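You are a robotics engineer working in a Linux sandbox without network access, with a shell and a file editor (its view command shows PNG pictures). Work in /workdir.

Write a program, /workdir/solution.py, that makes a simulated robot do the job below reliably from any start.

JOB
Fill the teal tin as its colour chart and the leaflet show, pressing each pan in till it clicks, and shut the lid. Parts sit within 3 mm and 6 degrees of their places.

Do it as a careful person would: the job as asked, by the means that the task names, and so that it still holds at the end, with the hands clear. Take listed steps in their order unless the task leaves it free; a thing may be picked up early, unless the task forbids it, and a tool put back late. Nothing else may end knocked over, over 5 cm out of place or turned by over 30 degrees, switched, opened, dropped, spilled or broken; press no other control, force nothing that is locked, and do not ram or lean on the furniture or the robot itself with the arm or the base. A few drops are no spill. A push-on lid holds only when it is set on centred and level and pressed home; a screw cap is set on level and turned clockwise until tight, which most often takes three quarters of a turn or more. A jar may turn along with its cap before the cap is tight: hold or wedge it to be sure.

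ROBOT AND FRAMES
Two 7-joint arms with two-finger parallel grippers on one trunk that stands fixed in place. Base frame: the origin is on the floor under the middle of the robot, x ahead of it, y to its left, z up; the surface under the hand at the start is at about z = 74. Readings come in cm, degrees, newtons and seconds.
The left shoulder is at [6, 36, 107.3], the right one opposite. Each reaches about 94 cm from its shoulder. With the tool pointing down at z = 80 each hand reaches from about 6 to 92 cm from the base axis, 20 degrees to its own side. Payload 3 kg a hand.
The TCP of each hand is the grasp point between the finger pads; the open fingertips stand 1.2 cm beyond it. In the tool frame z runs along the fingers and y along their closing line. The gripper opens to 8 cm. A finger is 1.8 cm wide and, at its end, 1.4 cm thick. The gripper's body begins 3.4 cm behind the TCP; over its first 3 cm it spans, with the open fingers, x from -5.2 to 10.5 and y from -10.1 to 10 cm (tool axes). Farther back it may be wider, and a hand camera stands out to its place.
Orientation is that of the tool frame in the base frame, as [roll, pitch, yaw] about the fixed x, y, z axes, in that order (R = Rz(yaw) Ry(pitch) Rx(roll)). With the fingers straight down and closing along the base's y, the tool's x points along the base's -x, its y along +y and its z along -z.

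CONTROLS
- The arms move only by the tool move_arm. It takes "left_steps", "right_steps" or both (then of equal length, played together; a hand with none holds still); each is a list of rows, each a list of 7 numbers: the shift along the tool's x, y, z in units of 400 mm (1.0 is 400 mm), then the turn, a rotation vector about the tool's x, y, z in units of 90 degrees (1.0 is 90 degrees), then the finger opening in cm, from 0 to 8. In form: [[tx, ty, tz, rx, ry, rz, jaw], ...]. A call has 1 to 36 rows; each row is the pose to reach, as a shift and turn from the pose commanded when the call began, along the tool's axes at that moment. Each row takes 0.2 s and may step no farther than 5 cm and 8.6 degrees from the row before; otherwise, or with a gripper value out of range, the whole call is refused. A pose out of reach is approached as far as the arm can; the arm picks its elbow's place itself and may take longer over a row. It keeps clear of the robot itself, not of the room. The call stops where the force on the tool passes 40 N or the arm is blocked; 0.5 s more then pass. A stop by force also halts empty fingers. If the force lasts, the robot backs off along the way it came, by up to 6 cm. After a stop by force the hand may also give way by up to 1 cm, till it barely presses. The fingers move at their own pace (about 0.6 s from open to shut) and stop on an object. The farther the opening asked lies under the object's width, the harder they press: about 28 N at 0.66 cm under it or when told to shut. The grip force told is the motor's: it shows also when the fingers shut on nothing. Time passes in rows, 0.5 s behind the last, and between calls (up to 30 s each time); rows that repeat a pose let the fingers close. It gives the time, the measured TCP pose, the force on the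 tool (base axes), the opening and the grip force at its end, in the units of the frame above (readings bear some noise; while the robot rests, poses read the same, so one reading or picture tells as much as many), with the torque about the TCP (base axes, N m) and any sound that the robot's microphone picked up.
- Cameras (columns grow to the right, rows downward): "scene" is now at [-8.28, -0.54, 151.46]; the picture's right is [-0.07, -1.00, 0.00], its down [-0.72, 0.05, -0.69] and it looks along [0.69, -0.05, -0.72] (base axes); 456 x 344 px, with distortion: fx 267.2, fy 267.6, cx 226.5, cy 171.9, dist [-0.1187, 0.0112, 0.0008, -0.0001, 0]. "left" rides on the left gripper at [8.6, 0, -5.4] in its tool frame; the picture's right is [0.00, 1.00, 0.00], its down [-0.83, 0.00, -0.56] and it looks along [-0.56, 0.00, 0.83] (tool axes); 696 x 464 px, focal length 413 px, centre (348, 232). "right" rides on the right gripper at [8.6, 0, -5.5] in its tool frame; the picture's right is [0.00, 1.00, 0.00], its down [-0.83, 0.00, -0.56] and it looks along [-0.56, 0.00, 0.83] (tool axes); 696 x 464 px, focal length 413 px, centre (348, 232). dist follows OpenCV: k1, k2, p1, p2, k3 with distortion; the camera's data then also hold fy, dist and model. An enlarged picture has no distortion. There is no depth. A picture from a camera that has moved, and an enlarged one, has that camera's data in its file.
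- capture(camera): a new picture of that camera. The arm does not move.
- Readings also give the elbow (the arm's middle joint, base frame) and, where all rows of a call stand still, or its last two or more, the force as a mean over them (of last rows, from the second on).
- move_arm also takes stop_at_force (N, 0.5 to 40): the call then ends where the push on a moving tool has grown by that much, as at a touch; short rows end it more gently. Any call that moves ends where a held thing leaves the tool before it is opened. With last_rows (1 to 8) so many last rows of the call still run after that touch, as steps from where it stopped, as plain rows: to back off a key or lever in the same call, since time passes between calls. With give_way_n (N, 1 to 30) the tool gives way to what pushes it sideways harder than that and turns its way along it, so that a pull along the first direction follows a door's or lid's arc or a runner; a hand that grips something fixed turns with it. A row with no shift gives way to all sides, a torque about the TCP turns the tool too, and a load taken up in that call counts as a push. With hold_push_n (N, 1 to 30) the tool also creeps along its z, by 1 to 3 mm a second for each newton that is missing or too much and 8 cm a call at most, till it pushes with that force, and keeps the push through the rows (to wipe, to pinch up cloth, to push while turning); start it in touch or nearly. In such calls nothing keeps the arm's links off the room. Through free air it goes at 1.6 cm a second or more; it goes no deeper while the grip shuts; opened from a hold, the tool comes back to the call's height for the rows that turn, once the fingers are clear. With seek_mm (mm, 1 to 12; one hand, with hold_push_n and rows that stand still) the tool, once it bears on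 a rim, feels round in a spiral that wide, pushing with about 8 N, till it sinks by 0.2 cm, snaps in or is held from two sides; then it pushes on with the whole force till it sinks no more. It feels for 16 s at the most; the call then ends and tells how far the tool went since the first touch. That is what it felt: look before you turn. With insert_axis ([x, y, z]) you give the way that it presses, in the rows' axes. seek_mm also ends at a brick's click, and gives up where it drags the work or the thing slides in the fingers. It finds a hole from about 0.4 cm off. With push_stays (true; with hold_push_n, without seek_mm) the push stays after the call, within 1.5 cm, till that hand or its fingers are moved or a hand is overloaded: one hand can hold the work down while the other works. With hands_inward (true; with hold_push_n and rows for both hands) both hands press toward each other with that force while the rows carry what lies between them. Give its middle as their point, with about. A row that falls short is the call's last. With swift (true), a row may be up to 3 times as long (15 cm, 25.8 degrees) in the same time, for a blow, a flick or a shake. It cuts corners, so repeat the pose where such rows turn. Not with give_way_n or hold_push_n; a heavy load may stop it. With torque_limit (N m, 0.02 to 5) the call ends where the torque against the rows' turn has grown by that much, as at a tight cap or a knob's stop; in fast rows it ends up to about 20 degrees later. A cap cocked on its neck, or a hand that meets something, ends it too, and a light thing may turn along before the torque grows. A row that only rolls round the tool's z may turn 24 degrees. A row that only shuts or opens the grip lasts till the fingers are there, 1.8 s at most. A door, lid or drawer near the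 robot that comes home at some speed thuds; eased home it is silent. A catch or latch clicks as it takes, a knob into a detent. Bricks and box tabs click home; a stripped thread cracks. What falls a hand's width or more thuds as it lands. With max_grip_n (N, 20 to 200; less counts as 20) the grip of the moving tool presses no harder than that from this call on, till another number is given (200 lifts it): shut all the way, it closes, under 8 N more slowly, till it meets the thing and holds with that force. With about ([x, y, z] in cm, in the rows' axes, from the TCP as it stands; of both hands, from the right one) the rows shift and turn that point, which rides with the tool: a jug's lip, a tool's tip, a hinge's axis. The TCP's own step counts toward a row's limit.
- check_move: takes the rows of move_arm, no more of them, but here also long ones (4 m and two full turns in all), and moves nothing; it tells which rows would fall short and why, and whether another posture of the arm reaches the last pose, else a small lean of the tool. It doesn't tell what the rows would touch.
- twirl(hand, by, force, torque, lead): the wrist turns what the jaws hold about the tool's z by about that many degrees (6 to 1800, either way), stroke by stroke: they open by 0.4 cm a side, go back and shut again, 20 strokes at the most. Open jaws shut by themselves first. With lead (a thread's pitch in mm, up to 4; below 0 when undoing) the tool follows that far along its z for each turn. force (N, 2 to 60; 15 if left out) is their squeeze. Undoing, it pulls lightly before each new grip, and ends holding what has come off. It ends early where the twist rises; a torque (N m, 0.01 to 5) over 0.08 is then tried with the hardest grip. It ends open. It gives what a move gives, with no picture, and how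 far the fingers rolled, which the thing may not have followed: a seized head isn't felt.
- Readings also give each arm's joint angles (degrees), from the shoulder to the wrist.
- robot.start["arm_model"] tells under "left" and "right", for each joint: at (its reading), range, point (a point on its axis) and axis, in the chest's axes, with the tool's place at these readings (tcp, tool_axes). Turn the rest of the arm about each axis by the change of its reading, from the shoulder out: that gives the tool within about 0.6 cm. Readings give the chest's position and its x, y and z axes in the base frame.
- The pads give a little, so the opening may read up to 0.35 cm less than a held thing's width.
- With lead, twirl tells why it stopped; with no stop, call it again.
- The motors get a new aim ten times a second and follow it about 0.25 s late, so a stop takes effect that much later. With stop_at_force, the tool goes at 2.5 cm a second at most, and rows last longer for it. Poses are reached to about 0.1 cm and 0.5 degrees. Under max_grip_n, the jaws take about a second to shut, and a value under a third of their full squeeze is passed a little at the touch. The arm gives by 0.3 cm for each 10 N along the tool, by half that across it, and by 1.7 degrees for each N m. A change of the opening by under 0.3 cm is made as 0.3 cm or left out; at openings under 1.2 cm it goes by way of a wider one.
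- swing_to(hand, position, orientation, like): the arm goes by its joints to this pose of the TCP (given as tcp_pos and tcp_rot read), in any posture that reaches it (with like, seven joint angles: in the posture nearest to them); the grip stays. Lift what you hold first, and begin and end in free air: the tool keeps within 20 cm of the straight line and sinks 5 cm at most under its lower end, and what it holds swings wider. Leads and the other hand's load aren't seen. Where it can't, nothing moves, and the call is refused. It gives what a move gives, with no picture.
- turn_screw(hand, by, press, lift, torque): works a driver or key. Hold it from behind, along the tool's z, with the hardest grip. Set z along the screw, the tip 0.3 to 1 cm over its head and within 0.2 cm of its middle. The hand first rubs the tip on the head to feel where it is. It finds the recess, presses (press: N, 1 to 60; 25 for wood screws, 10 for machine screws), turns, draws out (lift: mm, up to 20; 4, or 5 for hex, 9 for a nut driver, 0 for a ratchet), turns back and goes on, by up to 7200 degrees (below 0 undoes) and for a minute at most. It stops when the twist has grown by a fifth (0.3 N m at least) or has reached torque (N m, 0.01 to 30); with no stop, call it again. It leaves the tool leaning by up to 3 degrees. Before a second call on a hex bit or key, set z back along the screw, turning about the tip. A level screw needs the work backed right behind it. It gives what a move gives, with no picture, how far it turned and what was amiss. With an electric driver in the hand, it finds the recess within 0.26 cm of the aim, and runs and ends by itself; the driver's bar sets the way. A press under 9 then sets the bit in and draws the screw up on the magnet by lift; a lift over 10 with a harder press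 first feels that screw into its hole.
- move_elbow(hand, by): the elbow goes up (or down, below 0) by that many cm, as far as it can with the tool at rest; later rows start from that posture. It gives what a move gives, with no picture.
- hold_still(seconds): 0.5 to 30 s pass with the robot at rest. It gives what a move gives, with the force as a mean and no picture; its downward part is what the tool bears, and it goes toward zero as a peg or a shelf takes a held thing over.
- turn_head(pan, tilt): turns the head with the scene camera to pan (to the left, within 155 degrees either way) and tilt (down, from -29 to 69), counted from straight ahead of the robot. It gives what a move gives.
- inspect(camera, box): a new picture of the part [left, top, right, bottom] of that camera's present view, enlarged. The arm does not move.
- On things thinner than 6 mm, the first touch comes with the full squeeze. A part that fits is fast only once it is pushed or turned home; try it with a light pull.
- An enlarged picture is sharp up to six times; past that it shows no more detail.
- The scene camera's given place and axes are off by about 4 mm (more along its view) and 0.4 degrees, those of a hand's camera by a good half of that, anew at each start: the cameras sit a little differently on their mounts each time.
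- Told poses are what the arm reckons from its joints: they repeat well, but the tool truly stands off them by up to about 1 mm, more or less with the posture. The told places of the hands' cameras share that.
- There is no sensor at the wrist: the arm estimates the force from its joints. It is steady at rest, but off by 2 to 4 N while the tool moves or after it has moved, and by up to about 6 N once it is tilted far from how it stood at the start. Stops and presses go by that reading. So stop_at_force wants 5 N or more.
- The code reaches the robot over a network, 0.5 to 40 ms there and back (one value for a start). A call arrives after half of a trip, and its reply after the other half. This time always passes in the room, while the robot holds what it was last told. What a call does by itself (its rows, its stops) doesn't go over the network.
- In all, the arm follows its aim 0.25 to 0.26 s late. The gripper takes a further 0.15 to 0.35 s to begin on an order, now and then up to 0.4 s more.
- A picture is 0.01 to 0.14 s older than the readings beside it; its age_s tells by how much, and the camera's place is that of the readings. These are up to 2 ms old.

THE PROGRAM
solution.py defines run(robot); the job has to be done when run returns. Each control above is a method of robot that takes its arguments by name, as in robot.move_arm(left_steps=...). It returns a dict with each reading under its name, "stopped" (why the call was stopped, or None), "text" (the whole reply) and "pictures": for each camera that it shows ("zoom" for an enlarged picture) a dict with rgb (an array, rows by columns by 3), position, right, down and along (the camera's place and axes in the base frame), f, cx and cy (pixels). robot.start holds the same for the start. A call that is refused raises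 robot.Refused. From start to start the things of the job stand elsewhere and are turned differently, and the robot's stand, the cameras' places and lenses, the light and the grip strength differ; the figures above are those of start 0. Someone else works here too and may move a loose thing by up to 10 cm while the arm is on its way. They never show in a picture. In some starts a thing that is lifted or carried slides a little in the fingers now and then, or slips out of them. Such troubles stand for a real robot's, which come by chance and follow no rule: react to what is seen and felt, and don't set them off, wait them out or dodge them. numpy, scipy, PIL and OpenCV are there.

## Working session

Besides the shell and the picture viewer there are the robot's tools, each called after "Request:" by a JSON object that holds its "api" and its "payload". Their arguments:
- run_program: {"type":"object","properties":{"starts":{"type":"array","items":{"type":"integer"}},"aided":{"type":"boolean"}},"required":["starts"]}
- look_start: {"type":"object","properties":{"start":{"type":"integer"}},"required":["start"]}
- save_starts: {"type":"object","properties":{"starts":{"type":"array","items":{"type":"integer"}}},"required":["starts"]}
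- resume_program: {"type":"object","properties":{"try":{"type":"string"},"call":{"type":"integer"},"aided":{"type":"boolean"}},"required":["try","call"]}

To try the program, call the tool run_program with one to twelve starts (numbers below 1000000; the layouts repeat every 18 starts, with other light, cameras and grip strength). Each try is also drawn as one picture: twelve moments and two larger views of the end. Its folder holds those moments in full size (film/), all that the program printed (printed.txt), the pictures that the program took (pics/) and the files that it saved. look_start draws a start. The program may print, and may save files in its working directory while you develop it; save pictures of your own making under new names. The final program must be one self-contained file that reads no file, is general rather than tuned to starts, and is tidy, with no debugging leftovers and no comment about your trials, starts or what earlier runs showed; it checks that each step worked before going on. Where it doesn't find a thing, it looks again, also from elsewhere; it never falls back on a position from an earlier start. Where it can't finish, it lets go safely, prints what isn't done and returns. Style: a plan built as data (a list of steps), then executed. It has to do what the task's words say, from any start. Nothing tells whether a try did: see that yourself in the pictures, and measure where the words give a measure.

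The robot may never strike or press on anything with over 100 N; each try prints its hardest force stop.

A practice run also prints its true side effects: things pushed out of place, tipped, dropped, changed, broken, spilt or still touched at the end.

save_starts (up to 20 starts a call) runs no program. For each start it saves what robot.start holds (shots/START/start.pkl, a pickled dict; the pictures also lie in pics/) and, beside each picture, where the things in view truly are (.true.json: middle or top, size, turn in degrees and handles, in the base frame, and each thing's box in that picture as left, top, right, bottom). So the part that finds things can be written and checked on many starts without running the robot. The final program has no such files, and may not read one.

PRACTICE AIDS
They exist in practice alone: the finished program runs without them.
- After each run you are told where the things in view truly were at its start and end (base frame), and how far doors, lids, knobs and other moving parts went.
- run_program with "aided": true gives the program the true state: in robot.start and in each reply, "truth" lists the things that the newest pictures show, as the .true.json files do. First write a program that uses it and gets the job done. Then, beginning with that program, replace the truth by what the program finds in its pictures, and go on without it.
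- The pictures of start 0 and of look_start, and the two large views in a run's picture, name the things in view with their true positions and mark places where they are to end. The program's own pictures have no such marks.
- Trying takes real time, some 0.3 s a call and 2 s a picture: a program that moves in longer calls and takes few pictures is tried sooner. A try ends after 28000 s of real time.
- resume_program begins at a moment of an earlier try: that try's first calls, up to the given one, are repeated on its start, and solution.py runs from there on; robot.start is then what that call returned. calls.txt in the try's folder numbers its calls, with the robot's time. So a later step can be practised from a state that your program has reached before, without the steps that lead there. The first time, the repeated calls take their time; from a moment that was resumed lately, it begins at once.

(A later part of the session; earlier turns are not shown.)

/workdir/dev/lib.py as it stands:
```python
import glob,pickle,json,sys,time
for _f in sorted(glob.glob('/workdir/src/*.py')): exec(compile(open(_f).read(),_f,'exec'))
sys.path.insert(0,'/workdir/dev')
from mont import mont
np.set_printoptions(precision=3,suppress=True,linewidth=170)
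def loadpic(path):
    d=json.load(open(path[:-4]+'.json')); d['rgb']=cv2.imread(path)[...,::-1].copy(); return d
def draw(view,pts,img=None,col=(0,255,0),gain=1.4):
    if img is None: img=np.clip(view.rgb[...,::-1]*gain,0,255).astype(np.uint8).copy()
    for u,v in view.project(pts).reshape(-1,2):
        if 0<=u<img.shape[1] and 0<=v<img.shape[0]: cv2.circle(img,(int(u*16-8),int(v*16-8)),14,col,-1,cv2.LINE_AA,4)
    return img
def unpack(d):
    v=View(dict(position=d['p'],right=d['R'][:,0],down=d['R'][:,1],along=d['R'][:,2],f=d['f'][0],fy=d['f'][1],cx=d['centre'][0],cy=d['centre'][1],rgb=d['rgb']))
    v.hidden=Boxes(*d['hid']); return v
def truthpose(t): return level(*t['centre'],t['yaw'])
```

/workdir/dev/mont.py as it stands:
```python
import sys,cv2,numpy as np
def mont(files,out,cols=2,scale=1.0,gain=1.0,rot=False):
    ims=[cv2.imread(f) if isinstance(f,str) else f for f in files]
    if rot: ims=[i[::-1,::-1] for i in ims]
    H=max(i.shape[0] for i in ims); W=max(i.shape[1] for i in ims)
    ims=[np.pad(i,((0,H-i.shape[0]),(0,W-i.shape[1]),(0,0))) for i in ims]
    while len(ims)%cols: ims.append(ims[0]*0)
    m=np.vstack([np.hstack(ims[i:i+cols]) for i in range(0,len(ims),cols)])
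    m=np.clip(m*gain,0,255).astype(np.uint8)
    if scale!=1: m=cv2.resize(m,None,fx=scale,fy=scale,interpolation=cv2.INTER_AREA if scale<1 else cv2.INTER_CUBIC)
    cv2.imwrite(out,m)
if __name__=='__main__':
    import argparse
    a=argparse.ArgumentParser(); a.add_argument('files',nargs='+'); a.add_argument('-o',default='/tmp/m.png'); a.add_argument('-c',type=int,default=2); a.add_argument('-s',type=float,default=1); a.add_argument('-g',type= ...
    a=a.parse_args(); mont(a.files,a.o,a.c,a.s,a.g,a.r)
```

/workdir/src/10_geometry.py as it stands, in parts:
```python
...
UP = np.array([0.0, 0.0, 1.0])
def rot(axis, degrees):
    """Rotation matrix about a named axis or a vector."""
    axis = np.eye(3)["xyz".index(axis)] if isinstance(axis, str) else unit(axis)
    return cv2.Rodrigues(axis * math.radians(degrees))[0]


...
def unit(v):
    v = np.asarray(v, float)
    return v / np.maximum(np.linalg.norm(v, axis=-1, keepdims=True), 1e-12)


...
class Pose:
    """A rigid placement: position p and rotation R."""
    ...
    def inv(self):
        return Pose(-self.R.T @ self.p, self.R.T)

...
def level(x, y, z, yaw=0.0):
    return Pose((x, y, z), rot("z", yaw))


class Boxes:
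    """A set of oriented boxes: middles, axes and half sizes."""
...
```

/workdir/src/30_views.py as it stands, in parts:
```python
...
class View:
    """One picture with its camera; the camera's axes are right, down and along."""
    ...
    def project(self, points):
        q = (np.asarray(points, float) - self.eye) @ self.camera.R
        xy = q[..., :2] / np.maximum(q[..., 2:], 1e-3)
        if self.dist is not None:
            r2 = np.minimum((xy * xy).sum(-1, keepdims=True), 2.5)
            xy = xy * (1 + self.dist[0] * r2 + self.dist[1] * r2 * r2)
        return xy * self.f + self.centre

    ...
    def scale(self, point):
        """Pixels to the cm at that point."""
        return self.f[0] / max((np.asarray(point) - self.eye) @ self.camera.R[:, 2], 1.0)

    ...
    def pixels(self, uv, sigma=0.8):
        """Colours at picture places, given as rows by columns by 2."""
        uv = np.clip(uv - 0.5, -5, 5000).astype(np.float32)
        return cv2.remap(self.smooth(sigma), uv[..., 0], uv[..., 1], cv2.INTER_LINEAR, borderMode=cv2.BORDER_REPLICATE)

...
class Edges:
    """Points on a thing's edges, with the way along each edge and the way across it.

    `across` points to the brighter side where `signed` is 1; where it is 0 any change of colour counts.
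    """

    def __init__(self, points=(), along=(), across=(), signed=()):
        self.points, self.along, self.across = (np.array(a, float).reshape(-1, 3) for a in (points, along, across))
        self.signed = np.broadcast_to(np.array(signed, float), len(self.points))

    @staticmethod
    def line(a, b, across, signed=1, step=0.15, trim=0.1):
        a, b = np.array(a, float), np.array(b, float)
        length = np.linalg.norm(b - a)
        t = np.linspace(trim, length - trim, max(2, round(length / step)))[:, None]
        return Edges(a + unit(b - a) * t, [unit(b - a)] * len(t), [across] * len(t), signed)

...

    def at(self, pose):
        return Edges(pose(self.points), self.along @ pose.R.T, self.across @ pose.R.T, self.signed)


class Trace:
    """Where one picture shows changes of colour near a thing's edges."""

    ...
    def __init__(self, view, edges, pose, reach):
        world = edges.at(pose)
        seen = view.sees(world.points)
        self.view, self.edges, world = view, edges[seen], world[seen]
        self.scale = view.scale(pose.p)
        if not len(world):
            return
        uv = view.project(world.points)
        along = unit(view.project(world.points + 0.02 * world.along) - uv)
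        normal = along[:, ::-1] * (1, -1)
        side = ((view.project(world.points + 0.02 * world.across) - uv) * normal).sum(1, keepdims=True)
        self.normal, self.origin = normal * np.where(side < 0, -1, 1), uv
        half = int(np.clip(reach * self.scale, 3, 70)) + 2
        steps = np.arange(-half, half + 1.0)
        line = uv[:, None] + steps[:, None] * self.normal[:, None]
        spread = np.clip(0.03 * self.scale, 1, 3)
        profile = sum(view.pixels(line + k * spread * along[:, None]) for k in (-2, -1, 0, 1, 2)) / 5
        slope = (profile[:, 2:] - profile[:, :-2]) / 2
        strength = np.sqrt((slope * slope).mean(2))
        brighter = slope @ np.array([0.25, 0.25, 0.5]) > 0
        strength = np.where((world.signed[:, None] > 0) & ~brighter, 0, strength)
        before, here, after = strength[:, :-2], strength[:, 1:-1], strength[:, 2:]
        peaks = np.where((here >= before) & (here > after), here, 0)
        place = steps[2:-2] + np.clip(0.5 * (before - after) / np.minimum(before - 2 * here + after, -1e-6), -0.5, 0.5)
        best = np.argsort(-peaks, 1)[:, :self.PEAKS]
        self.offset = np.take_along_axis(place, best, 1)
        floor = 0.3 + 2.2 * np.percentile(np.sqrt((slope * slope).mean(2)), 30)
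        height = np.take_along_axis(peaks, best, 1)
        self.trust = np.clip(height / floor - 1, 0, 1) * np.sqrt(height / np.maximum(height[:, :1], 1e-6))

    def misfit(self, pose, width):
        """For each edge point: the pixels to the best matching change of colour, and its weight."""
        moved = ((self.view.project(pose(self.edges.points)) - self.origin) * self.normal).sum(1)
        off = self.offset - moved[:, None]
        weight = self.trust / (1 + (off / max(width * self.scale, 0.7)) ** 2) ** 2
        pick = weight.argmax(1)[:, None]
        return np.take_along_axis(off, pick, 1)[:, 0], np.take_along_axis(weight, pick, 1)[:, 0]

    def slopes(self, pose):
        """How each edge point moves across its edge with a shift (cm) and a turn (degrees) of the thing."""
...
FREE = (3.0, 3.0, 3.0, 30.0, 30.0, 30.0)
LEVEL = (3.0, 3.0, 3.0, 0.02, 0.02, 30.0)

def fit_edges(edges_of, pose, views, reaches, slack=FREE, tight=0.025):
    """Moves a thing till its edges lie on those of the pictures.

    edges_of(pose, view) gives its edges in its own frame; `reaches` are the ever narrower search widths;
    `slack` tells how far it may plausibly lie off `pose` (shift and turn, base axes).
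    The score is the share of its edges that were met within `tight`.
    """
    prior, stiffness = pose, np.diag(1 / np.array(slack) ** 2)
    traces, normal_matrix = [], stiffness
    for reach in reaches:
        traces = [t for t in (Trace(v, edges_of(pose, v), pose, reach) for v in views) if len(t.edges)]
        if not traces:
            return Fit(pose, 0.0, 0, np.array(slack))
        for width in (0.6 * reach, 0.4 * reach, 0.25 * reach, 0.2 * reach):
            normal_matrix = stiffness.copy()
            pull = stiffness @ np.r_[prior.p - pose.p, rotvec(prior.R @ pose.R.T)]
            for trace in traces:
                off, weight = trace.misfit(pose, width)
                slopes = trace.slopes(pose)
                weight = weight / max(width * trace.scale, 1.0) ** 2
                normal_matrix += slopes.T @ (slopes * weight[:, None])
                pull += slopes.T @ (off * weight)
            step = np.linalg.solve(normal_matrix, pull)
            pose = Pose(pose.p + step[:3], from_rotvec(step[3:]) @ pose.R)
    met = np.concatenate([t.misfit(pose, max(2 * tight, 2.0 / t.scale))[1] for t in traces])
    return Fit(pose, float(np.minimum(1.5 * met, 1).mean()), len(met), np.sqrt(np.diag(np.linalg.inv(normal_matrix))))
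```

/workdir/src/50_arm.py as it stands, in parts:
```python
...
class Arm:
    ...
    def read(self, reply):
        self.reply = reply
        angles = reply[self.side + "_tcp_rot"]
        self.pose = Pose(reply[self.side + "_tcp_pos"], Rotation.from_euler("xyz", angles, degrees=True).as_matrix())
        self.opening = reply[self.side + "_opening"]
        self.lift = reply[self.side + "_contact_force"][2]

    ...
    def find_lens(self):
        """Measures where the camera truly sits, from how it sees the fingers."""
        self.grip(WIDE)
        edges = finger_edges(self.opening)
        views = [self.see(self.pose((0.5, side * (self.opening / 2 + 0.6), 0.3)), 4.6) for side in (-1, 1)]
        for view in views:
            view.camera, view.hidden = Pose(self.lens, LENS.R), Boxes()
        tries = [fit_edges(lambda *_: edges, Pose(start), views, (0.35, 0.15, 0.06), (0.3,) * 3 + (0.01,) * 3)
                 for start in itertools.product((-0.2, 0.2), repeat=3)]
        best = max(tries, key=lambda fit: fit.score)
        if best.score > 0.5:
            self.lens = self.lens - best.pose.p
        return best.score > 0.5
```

```bash
cd /workdir; cat >> dev/lib.py <<'E'
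def dataset():
    out={}
    for d in sorted(glob.glob('/workdir/runs/009_*')+glob.glob('/workdir/runs/010_*')+glob.glob('/workdir/runs/011_*')):
        s=int(d.split('start')[1]); o=pickle.load(open(d+'/out.pkl','rb'))
        for c in ('scene','left','right'):
            for t in json.load(open(f'/workdir/shots/{s%18}/pics/000_{c}.true.json'))['things']: o['truth'].setdefault(t['name'],t)
        o['scene']=[unpack(v) for v in o['scene']]; o['views']=[(a,b,k,[unpack(v) for v in vs]) for a,b,k,vs in o['views']]
        out[s%18]=o
    return dict(sorted(out.items()))
E
grep -h -E "^(left|right) (True|False)" runs/01[01]_*/log.txt | cut -c1-40 | paste - - - - | head -9
python3 - <<'E'
exec(open('dev/lib.py').read())
S=pickle.load(open('runs/004_start0/survey.pkl','rb'))
ims=[p['rgb'][::-1,::-1,::-1] for t,h,r,p in S if t in('hz','iz','jz')]
S=pickle.load(open('runs/007_start0/out.pkl','rb'))
ims+=[p['rgb'][::-1,::-1,::-1] for t,h,r,p in S if t in('golddonez','eraseroverz')]
mont(ims,'/tmp/m.png',3,0.85,1.4)
E
```

```text
left True [ 8.662 -0.114 -5.309] -45.036	right True [ 8.746 -0.089 -5.706] 43.582	left True [ 8.497 -0.103 -5.283] -45.298	right True [ 8.569  0.101 -5.328] 44.664
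left True [ 8.498 -0.072 -5.353] -44.702	right True [ 8.537 -0.149 -5.6  ] 44.998	left True [ 8.372 -0.039 -5.193] -44.309	right True [ 8.982 -0.038 -5.877] 45.271
left True [ 8.834 -0.31  -5.664] -44.169	right True [ 8.36   0.271 -4.94 ] 44.062	left True [ 8.459 -0.052 -5.649] -45.979	right True [ 8.421e+00  2.000e-03 -5.498
left True [ 8.713  0.166 -5.334] -44.573	right True [ 8.328  0.141 -5.094] 42.794	left True [ 8.665 -0.057 -5.574] -43.135	right True [ 8.577 -0.207 -5.642] 43.740
left True [ 8.592 -0.024 -5.524] -45.034	right True [ 8.756  0.085 -5.498] 44.890	left True [ 8.672 -0.079 -5.289] -44.974	right True [ 8.336e+00 -1.000e-03 -4.965
left True [ 8.718  0.196 -5.308] -45.675	right True [ 8.355 -0.049 -5.256] 43.060	left True [ 8.622 -0.035 -5.446] -44.909	right True [ 8.277 -0.209 -5.109] 43.655
left True [ 8.881 -0.077 -5.867] -43.141	right True [ 8.649 -0.01  -5.333] 44.824	left True [ 8.636 -0.093 -5.394] -45.670	right True [ 8.628 -0.372 -5.564] 44.098
left True [ 8.404 -0.167 -5.023] -45.665	right True [ 8.798  0.056 -5.434] 44.183	left True [ 8.571  0.152 -5.395] -45.135	right True [ 8.691 -0.097 -5.963] 45.007
left True [ 9.057 -0.011 -5.784] -43.407	right True [ 8.423 -0.241 -5.506] 45.273		
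```

View /tmp/m.png

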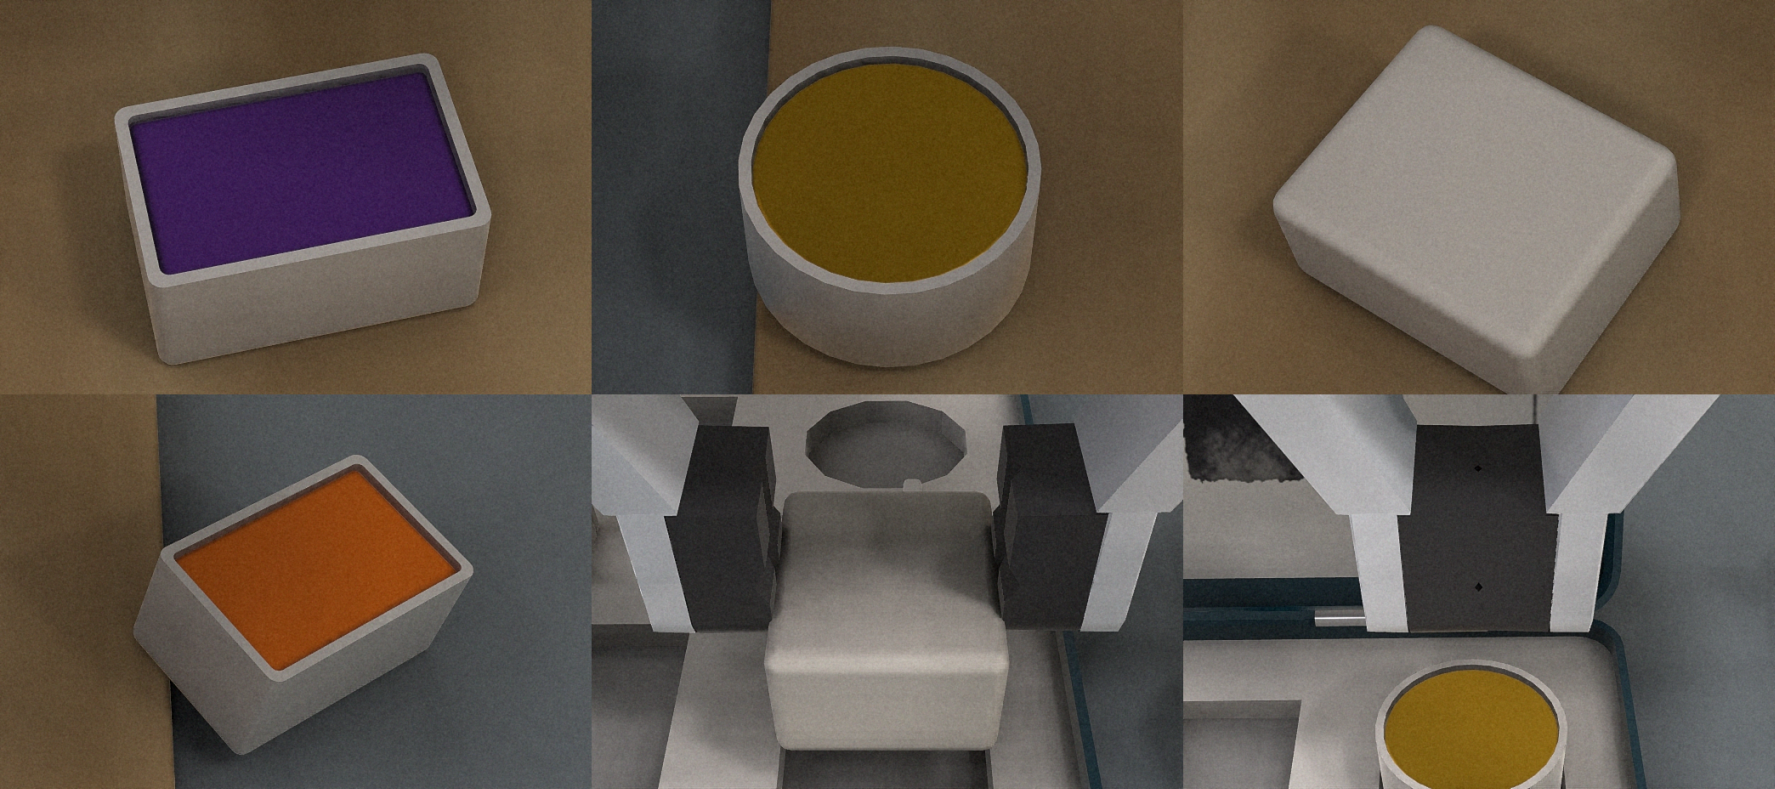

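```bash
cd /workdir; cat > src/35_things.py <<'E'
# ---------------------------------------------------------------- the things of the job

def outline(half, corner, step=0.15):
    """Points round a level rectangle with round corners, and their outward normals."""
    points, normals = [], []
    for quarter in range(4):
        R = rot("z", 90 * quarter)
        a, b = np.roll(half[:2], quarter) - corner
        straight, bent = round(2 * b / step), int(corner * math.pi / 2 / step)
        for y in (np.arange(straight) + 0.5) / max(straight, 1) * 2 * b - b:
            points.append(R @ (a + corner, y, 0))
            normals.append(R[:, 0])
        for angle in (np.arange(bent) + 0.5) / max(bent, 1) * 90:
            normals.append(R @ rot("z", angle)[:, 0])
            points.append(R @ (a, b, 0) + corner * normals[-1])
    return np.array(points), np.array(normals)


class Kind:
    """A kind of white part: an upright prism with round corners; x is its short way, z points to its paint."""

    def __init__(self, name, size, corner, bevel=0.0, rim=0.0):
        self.name, self.size, self.corner, self.bevel, self.rim = name, np.array(size), corner, bevel, rim
        self.half = self.size / 2
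        self.round = corner >= self.half[0]
        self.points, self.normals = outline(self.half, corner)
        self.hull = np.concatenate([self.points + s * self.half[2] * UP for s in (-1, 1)])
        self.box = Boxes([(0, 0, 0)], [np.eye(3)], [self.half])

    def edges(self, pose, view):
        eye, n, height = pose.inv()(view.eye), self.normals, self.half[2]
        along, edges = np.cross(UP, n), Edges()
        for end in (UP, -UP):
            points = self.points + height * end
            side_on, end_on = ((eye - points) * n).sum(1, keepdims=True), eye @ end - height
            touch = unit(np.where((side_on > 0) & (end_on > 0), n + end, abs(end_on) * n + abs(side_on) * end))
            ring = Edges(points + self.bevel * (touch - n - end), along, touch, 0)
            edges += ring[(side_on[:, 0] > 0) | (end_on > 0)]
        if self.rim and eye[2] > height + 0.2 * np.linalg.norm(eye):
            edges += Edges(self.points + height * UP - self.rim * n, along, n, 1)
        for signs in itertools.product((-1, 1), (-1, 1), (0,)):
            middle = (self.half - self.corner) * signs
            way = (eye - middle) * (1, 1, 0)
            angle = math.degrees(math.acos(min(1.0, self.corner / max(np.linalg.norm(way), 1e-6))))
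            for normal in (rot("z", turn) @ unit(way) for turn in (-angle, angle)):
                if (normal * signs >= 0).all() and np.linalg.norm(way) > 0.2 * np.linalg.norm(eye):
                    edge = middle + self.corner * normal
                    edges += Edges.line(edge - height * UP, edge + height * UP, normal, signed=0, trim=0.2)
        return edges


PAN = Kind("pan", (2.2, 3.4, 1.6), 0.17, rim=0.12)
ROUND = Kind("round pan", (2.99, 2.99, 1.6), 1.495, rim=0.12)
ERASER = Kind("eraser", (2.8, 3.4, 1.6), 0.2, bevel=0.2)


E
cat > /tmp/t1.py <<'E'
exec(open('/workdir/dev/lib.py').read())
S=pickle.load(open('/workdir/runs/004_start0/survey.pkl','rb'))
T={t['name']:t for t in json.load(open('/workdir/shots/0/pics/000_scene.true.json'))['things']}
ims=[]
for i,name,K in ((41,'large purple pan',PAN),(43,'round gold pan',ROUND),(45,'white eraser',ERASER),(46,'large orange pan',PAN)):
    v=View(S[i][3]); p=truthpose(T[name])
    f=fit_edges(K.edges,p,[v],(0.5,0.25,0.1,0.04),FREE)
    print(name,f.pose.p-p.p,round(f.pose.yaw,1),round(f.pose.tilt,1),round(f.score,2),f.spread,v.scale(p.p))
    e=K.edges(f.pose,v); tr=Trace(v,e,f.pose,0.05); off,w=tr.misfit(f.pose,0.03)
    E_=tr.edges; off=off/tr.scale
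    for lab,m in (('inner',E_.signed>0),('top',(E_.signed==0)&(E_.points[:,2]>0.6)&(abs(E_.along[:,2])<.5)),('bot',(E_.points[:,2]<-0.6)&(abs(E_.along[:,2])<.5)),('vert',abs(E_.along[:,2])>.5)):
        print('  ',lab,[ (round(float(np.median(off[m&q])),3)) if (m&q).sum()>1 else None for q in (E_.points[:,0]>K.half[0]*.8,E_.points[:,0]<-K.half[0]*.8,E_.points[:,1]>K.half[1]*.85,E_.points[:,1]<-K.half[1]*.85)])
    ims.append(draw(v,f.pose(e.points)))
mont(ims,'/tmp/m.png',2,1)
E
python3 /tmp/t1.py
```

```text
large purple pan [-0.044 -0.046 -0.137] -167.4 1.5 0.98 [0.01  0.002 0.013 0.14  0.131 0.103] 113.60577704080006
   inner [-0.005, -0.007, -0.003, -0.002]
   top [0.003, 0.0, 0.007, 0.011]
   bot [-0.012, None, -0.012, -0.009]
   vert [0.018, 0.008, 0.018, 0.008]
round gold pan [-0.757 -0.019  0.768] -123.1 1.5 0.05 [ 0.793  0.012  1.264  1.176  2.277 21.144] 114.05133887969214
   inner [-0.006, -0.029, -0.027, -0.002]
   top [-0.013, -0.031, -0.028, -0.001]
   bot [-0.017, None, None, 0.012]
   vert [-0.024, None, None, None]
white eraser [-0.175 -0.063 -0.027] 149.3 3.7 0.9 [0.007 0.003 0.014 0.196 0.185 0.113] 108.37549160784806
   inner [None, None, None, None]
   top [0.004, 0.007, 0.012, -0.005]
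   bot [0.0, 0.007, -0.003, None]
   vert [-0.012, -0.002, -0.002, -0.012]
large orange pan [-0.046 -0.07  -0.145] 36.6 10.2 0.99 [0.014 0.004 0.017 0.124 0.106 0.102] 95.07971585609533
   inner [-0.003, -0.002, -0.003, -0.007]
   top [0.005, 0.007, 0.008, 0.002]
   bot [None, -0.001, -0.009, None]
   vert [0.021, 0.026, 0.021, 0.026]
```

```bash
cd /workdir; cat > /tmp/t2.py <<'E'
exec(open('/workdir/dev/lib.py').read())
S=pickle.load(open('/workdir/runs/004_start0/survey.pkl','rb'))
T={t['name']:t for t in json.load(open('/workdir/shots/0/pics/000_scene.true.json'))['things']}
v=View(S[43][3]); p=truthpose(T['round gold pan']); K=ROUND
ims=[draw(v,p(K.edges(p,v).points))]
for rs in ((0.5,),(0.5,0.25),(0.25,0.1),(0.25,0.1,0.04)):
    f=fit_edges(K.edges,p,[v],rs,FREE); print(rs,f.pose.p-p.p,f.pose.tilt,f.score)
    ims.append(draw(v,f.pose(K.edges(f.pose,v).points)))
mont(ims[:4],'/tmp/m.png',2,0.8)
E
python3 /tmp/t2.py
```

```text
(0.5,) [ 0.057 -0.022 -0.26 ] 1.094334472047289 0.7104875649965481
(0.5, 0.25) [-0.879 -0.026  1.044] 1.4892503783435185 0.5834235408938288
(0.25, 0.1) [-0.255 -0.022  0.147] 0.20499769938729578 0.9057121416372831
(0.25, 0.1, 0.04) [-0.158 -0.023  0.01 ] 0.3083826724639615 0.8955931669228019
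```

View /tmp/m.png

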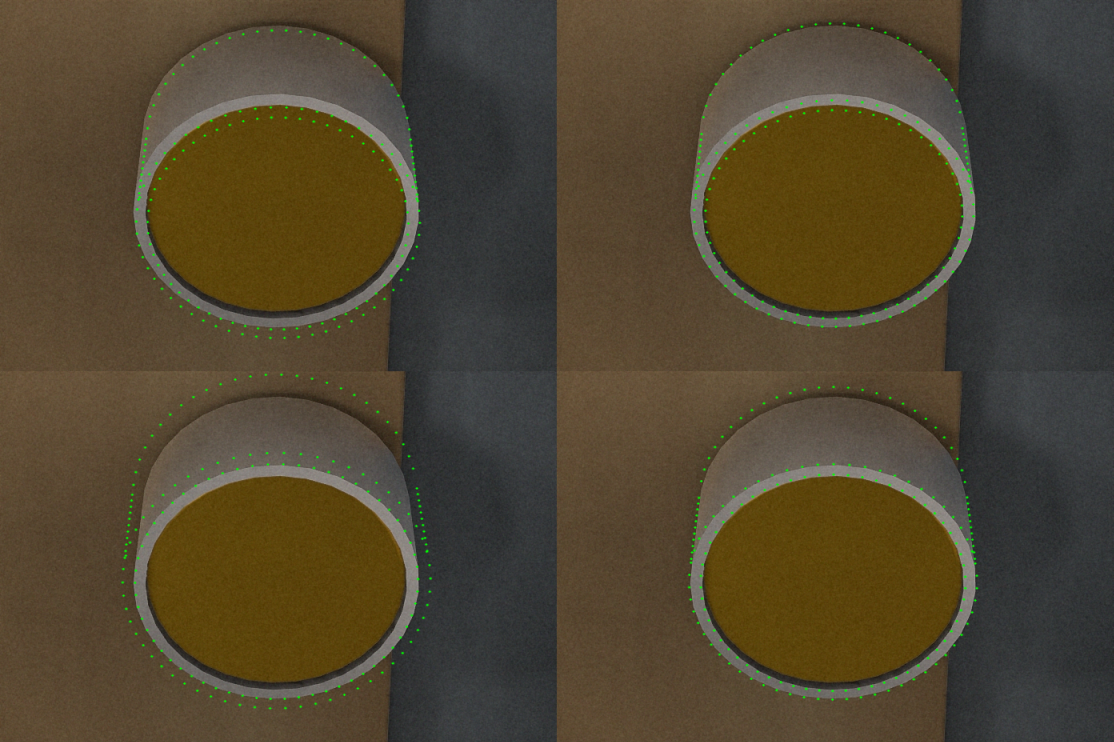

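```bash
cd /workdir; python3 - <<'E'
s=open('src/30_views.py').read()
s=s.replace('''    `across` points to the brighter side where `signed` is 1; where it is 0 any change of colour counts.''','''    `across` points to the side that is brighter, and `signed` (0 to 1) tells how sure that is.''')
s=s.replace('''        strength = np.where((world.signed[:, None] > 0) & ~brighter, 0, strength)
''','''        floor = 0.3 + 2.2 * np.percentile(strength, 30)
        strength = strength * (1 - world.signed[:, None] * ~brighter)
''')
s=s.replace('''        floor = 0.3 + 2.2 * np.percentile(np.sqrt((slope * slope).mean(2)), 30)
''','')
s=s.replace('''    def at(self, pose):
        return Edges(pose(self.points), self.along @ pose.R.T, self.across @ pose.R.T, self.signed)
''','''    def at(self, pose):
        return Edges(pose(self.points), self.along @ pose.R.T, self.across @ pose.R.T, self.signed)

    def edges(self, pose, view):
        return self
''')
s=s.replace('''    def __init__(self, points=(), along=(), across=(), signed=()):''','''    round = False

    def __init__(self, points=(), along=(), across=(), signed=()):''')
s=s.replace('def fit_edges(edges_of, pose,','def fit_edges(thing, pose,')
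s=s.replace('''    edges_of(pose, view) gives its edges in its own frame; `reaches` are the ever narrower search widths;
    `slack` tells how far it may plausibly lie off `pose` (shift and turn, base axes).''','''    thing.edges(pose, view) gives its edges in its own frame; a round thing is not turned about its z.
    `reaches` are the ever narrower search widths; `slack` tells how far it may plausibly lie off `pose`
    (shift and turn, base axes).''')
s=s.replace('Trace(v, edges_of(pose, v), pose, reach)','Trace(v, thing.edges(pose, v), pose, reach)')
s=s.replace('''            normal_matrix = stiffness.copy()
''','''            normal_matrix = stiffness.copy()
            normal_matrix[3:, 3:] += 1e4 * thing.round * np.outer(pose.R[:, 2], pose.R[:, 2])
''')
open('src/30_views.py','w').write(s)
s=open('src/50_arm.py').read()
s=s.replace('fit_edges(lambda *_: edges,','fit_edges(edges,')
open('src/50_arm.py','w').write(s)
s=open('src/35_things.py').read()
s=s.replace('along, touch, 0)','along, -touch, 0.6 * (end_on > 0))').replace('0.17, rim=0.12','0.14, rim=0.123').replace('rim=0.12)','rim=0.123)')
open('src/35_things.py','w').write(s)
E
sed -i 's/fit_edges(K.edges/fit_edges(K/; s/E_.signed>0)/E_.signed>0.9)/; s/E_.signed==0/E_.signed<0.9/' /tmp/t1.py; python3 /tmp/t1.py
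cat > /tmp/t3.py <<'E'
exec(open('/workdir/dev/lib.py').read())
D=dataset()
ims=[]
for s in (1,3):
    v=D[s]['scene'][3]; ims.append(cv2.resize(v.rgb[...,::-1],None,fx=2,fy=2,interpolation=cv2.INTER_CUBIC))
mont(ims,'/tmp/m.png',2,1,1.2)
E
python3 /tmp/t3.py
```

```text
large purple pan [-0.052 -0.046 -0.126] -167.4 1.5 0.98 [0.009 0.002 0.012 0.133 0.124 0.098] 113.60577704080006
   inner [-0.003, -0.005, -0.002, 0.0]
   top [-0.002, 0.0, -0.006, -0.009]
   bot [0.014, None, 0.02, 0.009]
   vert [0.007, 0.007, 0.007, 0.007]
round gold pan [-0.15  -0.022 -0.007] -114.0 0.3 0.92 [0.009 0.001 0.011 0.111 0.119 0.01 ] 114.05133887969214
   inner [-0.004, -0.003, -0.001, -0.002]
   top [-0.001, -0.001, -0.002, -0.002]
   bot [0.021, None, None, 0.004]
   vert [0.002, 0.005, None, None]
white eraser [-0.172 -0.063 -0.032] 149.3 3.6 0.89 [0.007 0.003 0.014 0.206 0.2   0.113] 108.37549160784806
   inner [None, None, None, None]
   top [-0.006, -0.007, -0.012, 0.003]
   bot [-0.0, -0.007, 0.003, None]
   vert [-0.011, -0.002, -0.002, -0.011]
large orange pan [-0.068 -0.063 -0.117] 36.5 10.3 0.99 [0.012 0.004 0.015 0.112 0.107 0.096] 95.07971585609533
   inner [-0.003, -0.002, -0.004, -0.007]
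   top [-0.002, -0.003, -0.004, 0.001]
   bot [0.014, 0.001, 0.016, None]
   vert [0.004, 0.015, 0.004, 0.015]
```

View /tmp/m.png

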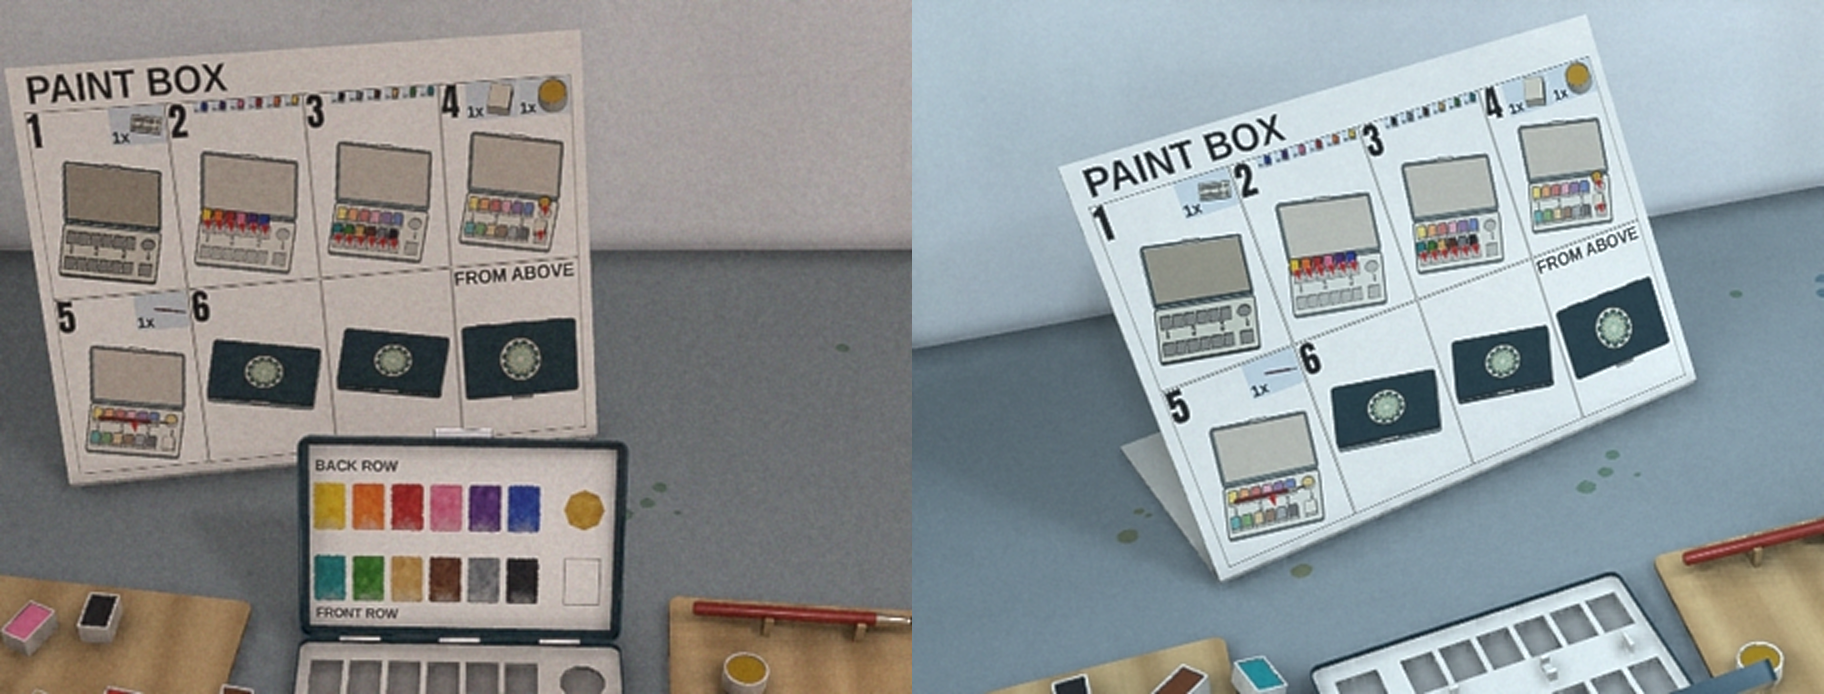

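```bash
cd /workdir; cat > /tmp/t3.py <<'E'
exec(open('/workdir/dev/lib.py').read())
from scipy.optimize import least_squares
D=dataset()
for s,px in ((1,[(70,486),(597,434),(5,68),(581,30)]),(3,[(307,579),(784,378),(147,165),(674,15)])):
    v=D[s]['scene'][3]; px=np.array(px)/2
    def f(q):
        x,y,yaw,W,H,th=q; P=level(x,y,74.2,yaw)
        up=np.array([math.sin(math.radians(th)),0,math.cos(math.radians(th))])*H
        return (v.project(P([(0,W/2,0),(0,-W/2,0),up+(0,W/2,0),up+(0,-W/2,0)]))-px).ravel()
    r=least_squares(f,[85,0,0,42,30,15]); print(r.x,r.fun)
# lid: triangulate by rectifying onto the lid plane
v=D[1]['views'][3][3][0]; T=D[1]['truth']['teal tin']; tin=truthpose(T)
def wells():
    E=Edges()
    for u,vv,w in [(-9.2+2.7*i,s*3.5,2.3) for i in range(6) for s in (-1,1)]+[(8.5,-3.5,2.9)]:
        E+=Edges.ring(np.array([(u-w/2,vv-1.75,0),(u+w/2,vv-1.75,0),(u+w/2,vv+1.75,0),(u-w/2,vv+1.75,0)]),True)
    return E
ims=[]
for s,k in ((1,3),(1,2)):
    v=D[s]['views'][k][3][0]; f=fit_edges(wells(),truthpose(D[s]['truth']['teal tin']),[v],(0.6,0.3,0.1),LEVEL); print(f.pose.p,f.pose.yaw,f.score)
    for depth in (1.1,):
        lid=f.pose@Pose((0,7,0.4),rot('x',-125))@Pose((0,-7,0))
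        g=np.stack(np.meshgrid(np.arange(-12,12,0.03),np.arange(-8,8,0.03)),-1); P=lid(np.concatenate([g,np.full(g.shape[:2]+(1,),depth)],-1))
        im=v.pixels(v.project(P),0.5)[...,::-1].clip(0,255).astype(np.uint8).copy()
        for x in range(-12,12,2): cv2.line(im,(int((x+12)/.03),0),(int((x+12)/.03),600),(0,255,0) if x else (0,0,255),1)
        for y in range(-8,8,2): cv2.line(im,(0,int((y+8)/.03)),(800,int((y+8)/.03)),(0,255,0) if y else (0,0,255),1)
        ims.append(im)
mont(ims,'/tmp/m.png',2,1,1.2)
E
python3 /tmp/t3.py
```

```text
[83.137  8.281  7.993 41.375 29.676 30.072] [ 0.171 -0.515  0.199  0.491 -0.175  0.384 -0.164 -0.36 ]
[ 85.077 -21.593  15.329  41.542  29.776  30.748] [ 0.278 -0.502 -0.038  0.452 -0.319  0.41   0.104 -0.357]
[56.562 -0.753 74.679] -91.17192177640618 1.0
[56.57  -0.684 74.74 ] -91.21475692552264 1.0
```

View /tmp/m.png

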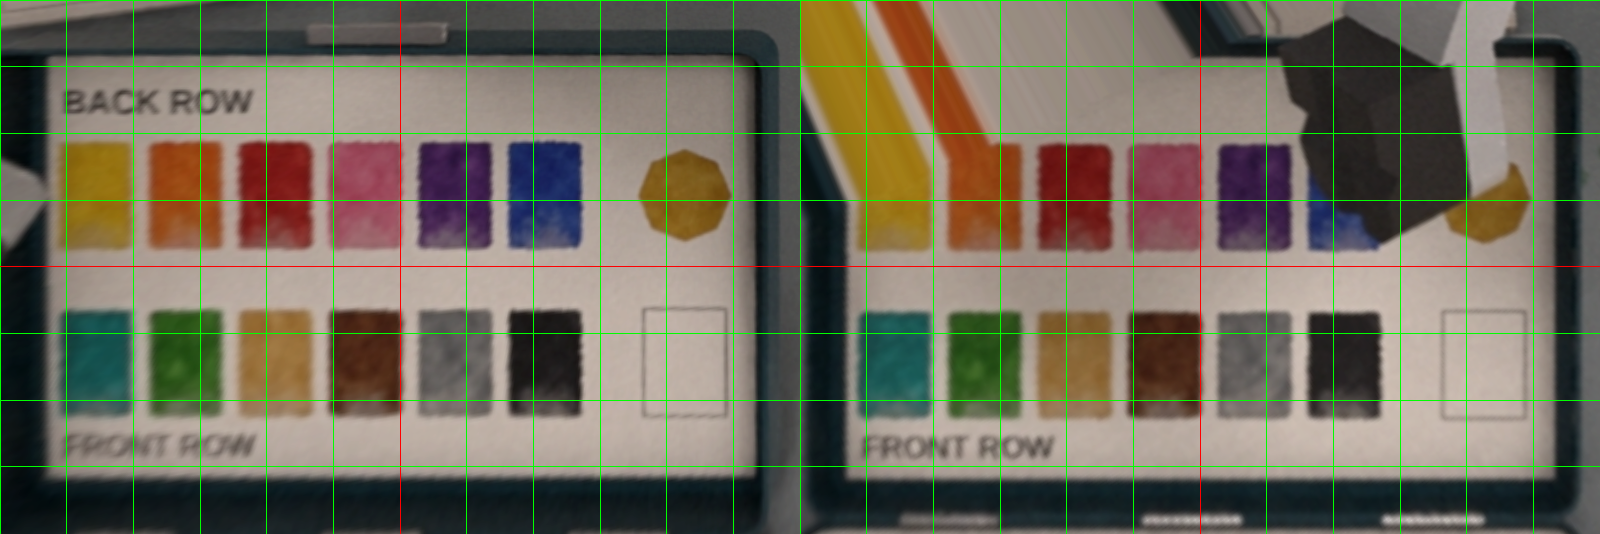

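```bash
cd /workdir; cat > /tmp/t4.py <<'E'
exec(open('/workdir/dev/lib.py').read())
from scipy.optimize import least_squares
def wells():
    E=Edges()
    for u,vv,w in [(-9.2+2.7*i,s*3.5,2.3) for i in range(6) for s in (-1,1)]+[(8.5,-3.5,2.9)]:
        E+=Edges.ring(np.array([(u-w/2,vv-1.75,0),(u+w/2,vv-1.75,0),(u+w/2,vv+1.75,0),(u-w/2,vv+1.75,0)]),True)
    return E
t,C=pickle.load(open('/workdir/runs/006_start4/calib.pkl','rb'))
for side,a,b,n in (('front',(-9,-6.75),(9,-6.75),(0,1,0)),('back',(-9,6.75),(9,6.75),(0,-1,0)),('left',(-11.05,-5),(-11.05,5),(1,0,0)),('right',(11.05,-5),(11.05,5),(-1,0,0))):
    rows=[]
    for tag,h,r,p in C:
        if tag!='tin': continue
        v=View(p); f=fit_edges(wells(),truthpose(t),[v],(0.7,0.3,0.1,0.05),FREE)
        if f.score<0.8: continue
        e=Edges.line((*a,0.4),(*b,0.4),n); tr=Trace(v,e,f.pose,0.5)
        if len(tr.edges)<20: continue
        off=np.median(tr.offset[:,0]); S=tr.slopes(f.pose)[:,:3].mean(0)@f.pose.R
        eye=f.pose.inv()(v.eye)-np.mean(tr.edges.points,0)
        rows.append((math.degrees(math.atan2(eye@n,eye[2])),off/(S@n)))
    rows.sort(); print(side,[(round(a),round(b,2)) for a,b in rows])
E
python3 /tmp/t4.py
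```

```text
front [(-52, np.float64(-0.2)), (-52, np.float64(-0.17)), (-25, np.float64(-0.14)), (-25, np.float64(-0.12)), (-22, np.float64(-0.14)), (-21, np.float64(-0.13)), (-14, np.float64(-0.12)), (-13, np.float64(-0.13)), (-13, np.float64(-0.12)), (-12, np.float64(-0.12)), (-1, np.float64(-0.11)), (-1, np.float64(0.04)), (7, np.float64(-0.03)), (7, np.float64(-0.07)), (14, np.float64(-0.02)), (14, np.float64(-0.0)), (19, np.float64(0.03)), (20, np.float64(0.04))]
back [(13, np.float64(-0.05)), (14, np.float64(-0.05)), (16, np.float64(-0.02)), (16, np.float64(0.0)), (18, np.float64(-0.25)), (19, np.float64(0.01)), (26, np.float64(0.09)), (26, np.float64(0.08)), (36, np.float64(0.16)), (36, np.float64(0.18)), (36, np.float64(0.18)), (37, np.float64(0.16)), (42, np.float64(0.25)), (43, np.float64(0.23)), (45, np.float64(0.28)), (45, np.float64(0.26)), (65, np.float64(0.72)), (65, np.float64(0.68))]
left [(-40, np.float64(-0.16)), (-5, np.float64(-0.11)), (-3, np.float64(-0.12)), (21, np.float64(0.04)), (21, np.float64(0.04)), (21, np.float64(0.05)), (21, np.float64(0.05)), (26, np.float64(0.08)), (26, np.float64(0.09)), (37, np.float64(0.18)), (37, np.float64(0.19)), (38, np.float64(0.18)), (42, np.float64(0.22)), (43, np.float64(0.25)), (47, np.float64(0.32)), (63, np.float64(0.66))]
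right [(-40, np.float64(-0.15)), (-5, np.float64(-0.12)), (-4, np.float64(-0.1)), (20, np.float64(0.04)), (21, np.float64(0.05)), (21, np.float64(0.03)), (21, np.float64(0.04)), (25, np.float64(0.08)), (26, np.float64(0.08)), (35, np.float64(0.18)), (36, np.float64(0.17)), (38, np.float64(0.21)), (41, np.float64(0.23)), (42, np.float64(0.24)), (47, np.float64(0.31)), (63, np.float64(0.63))]
```

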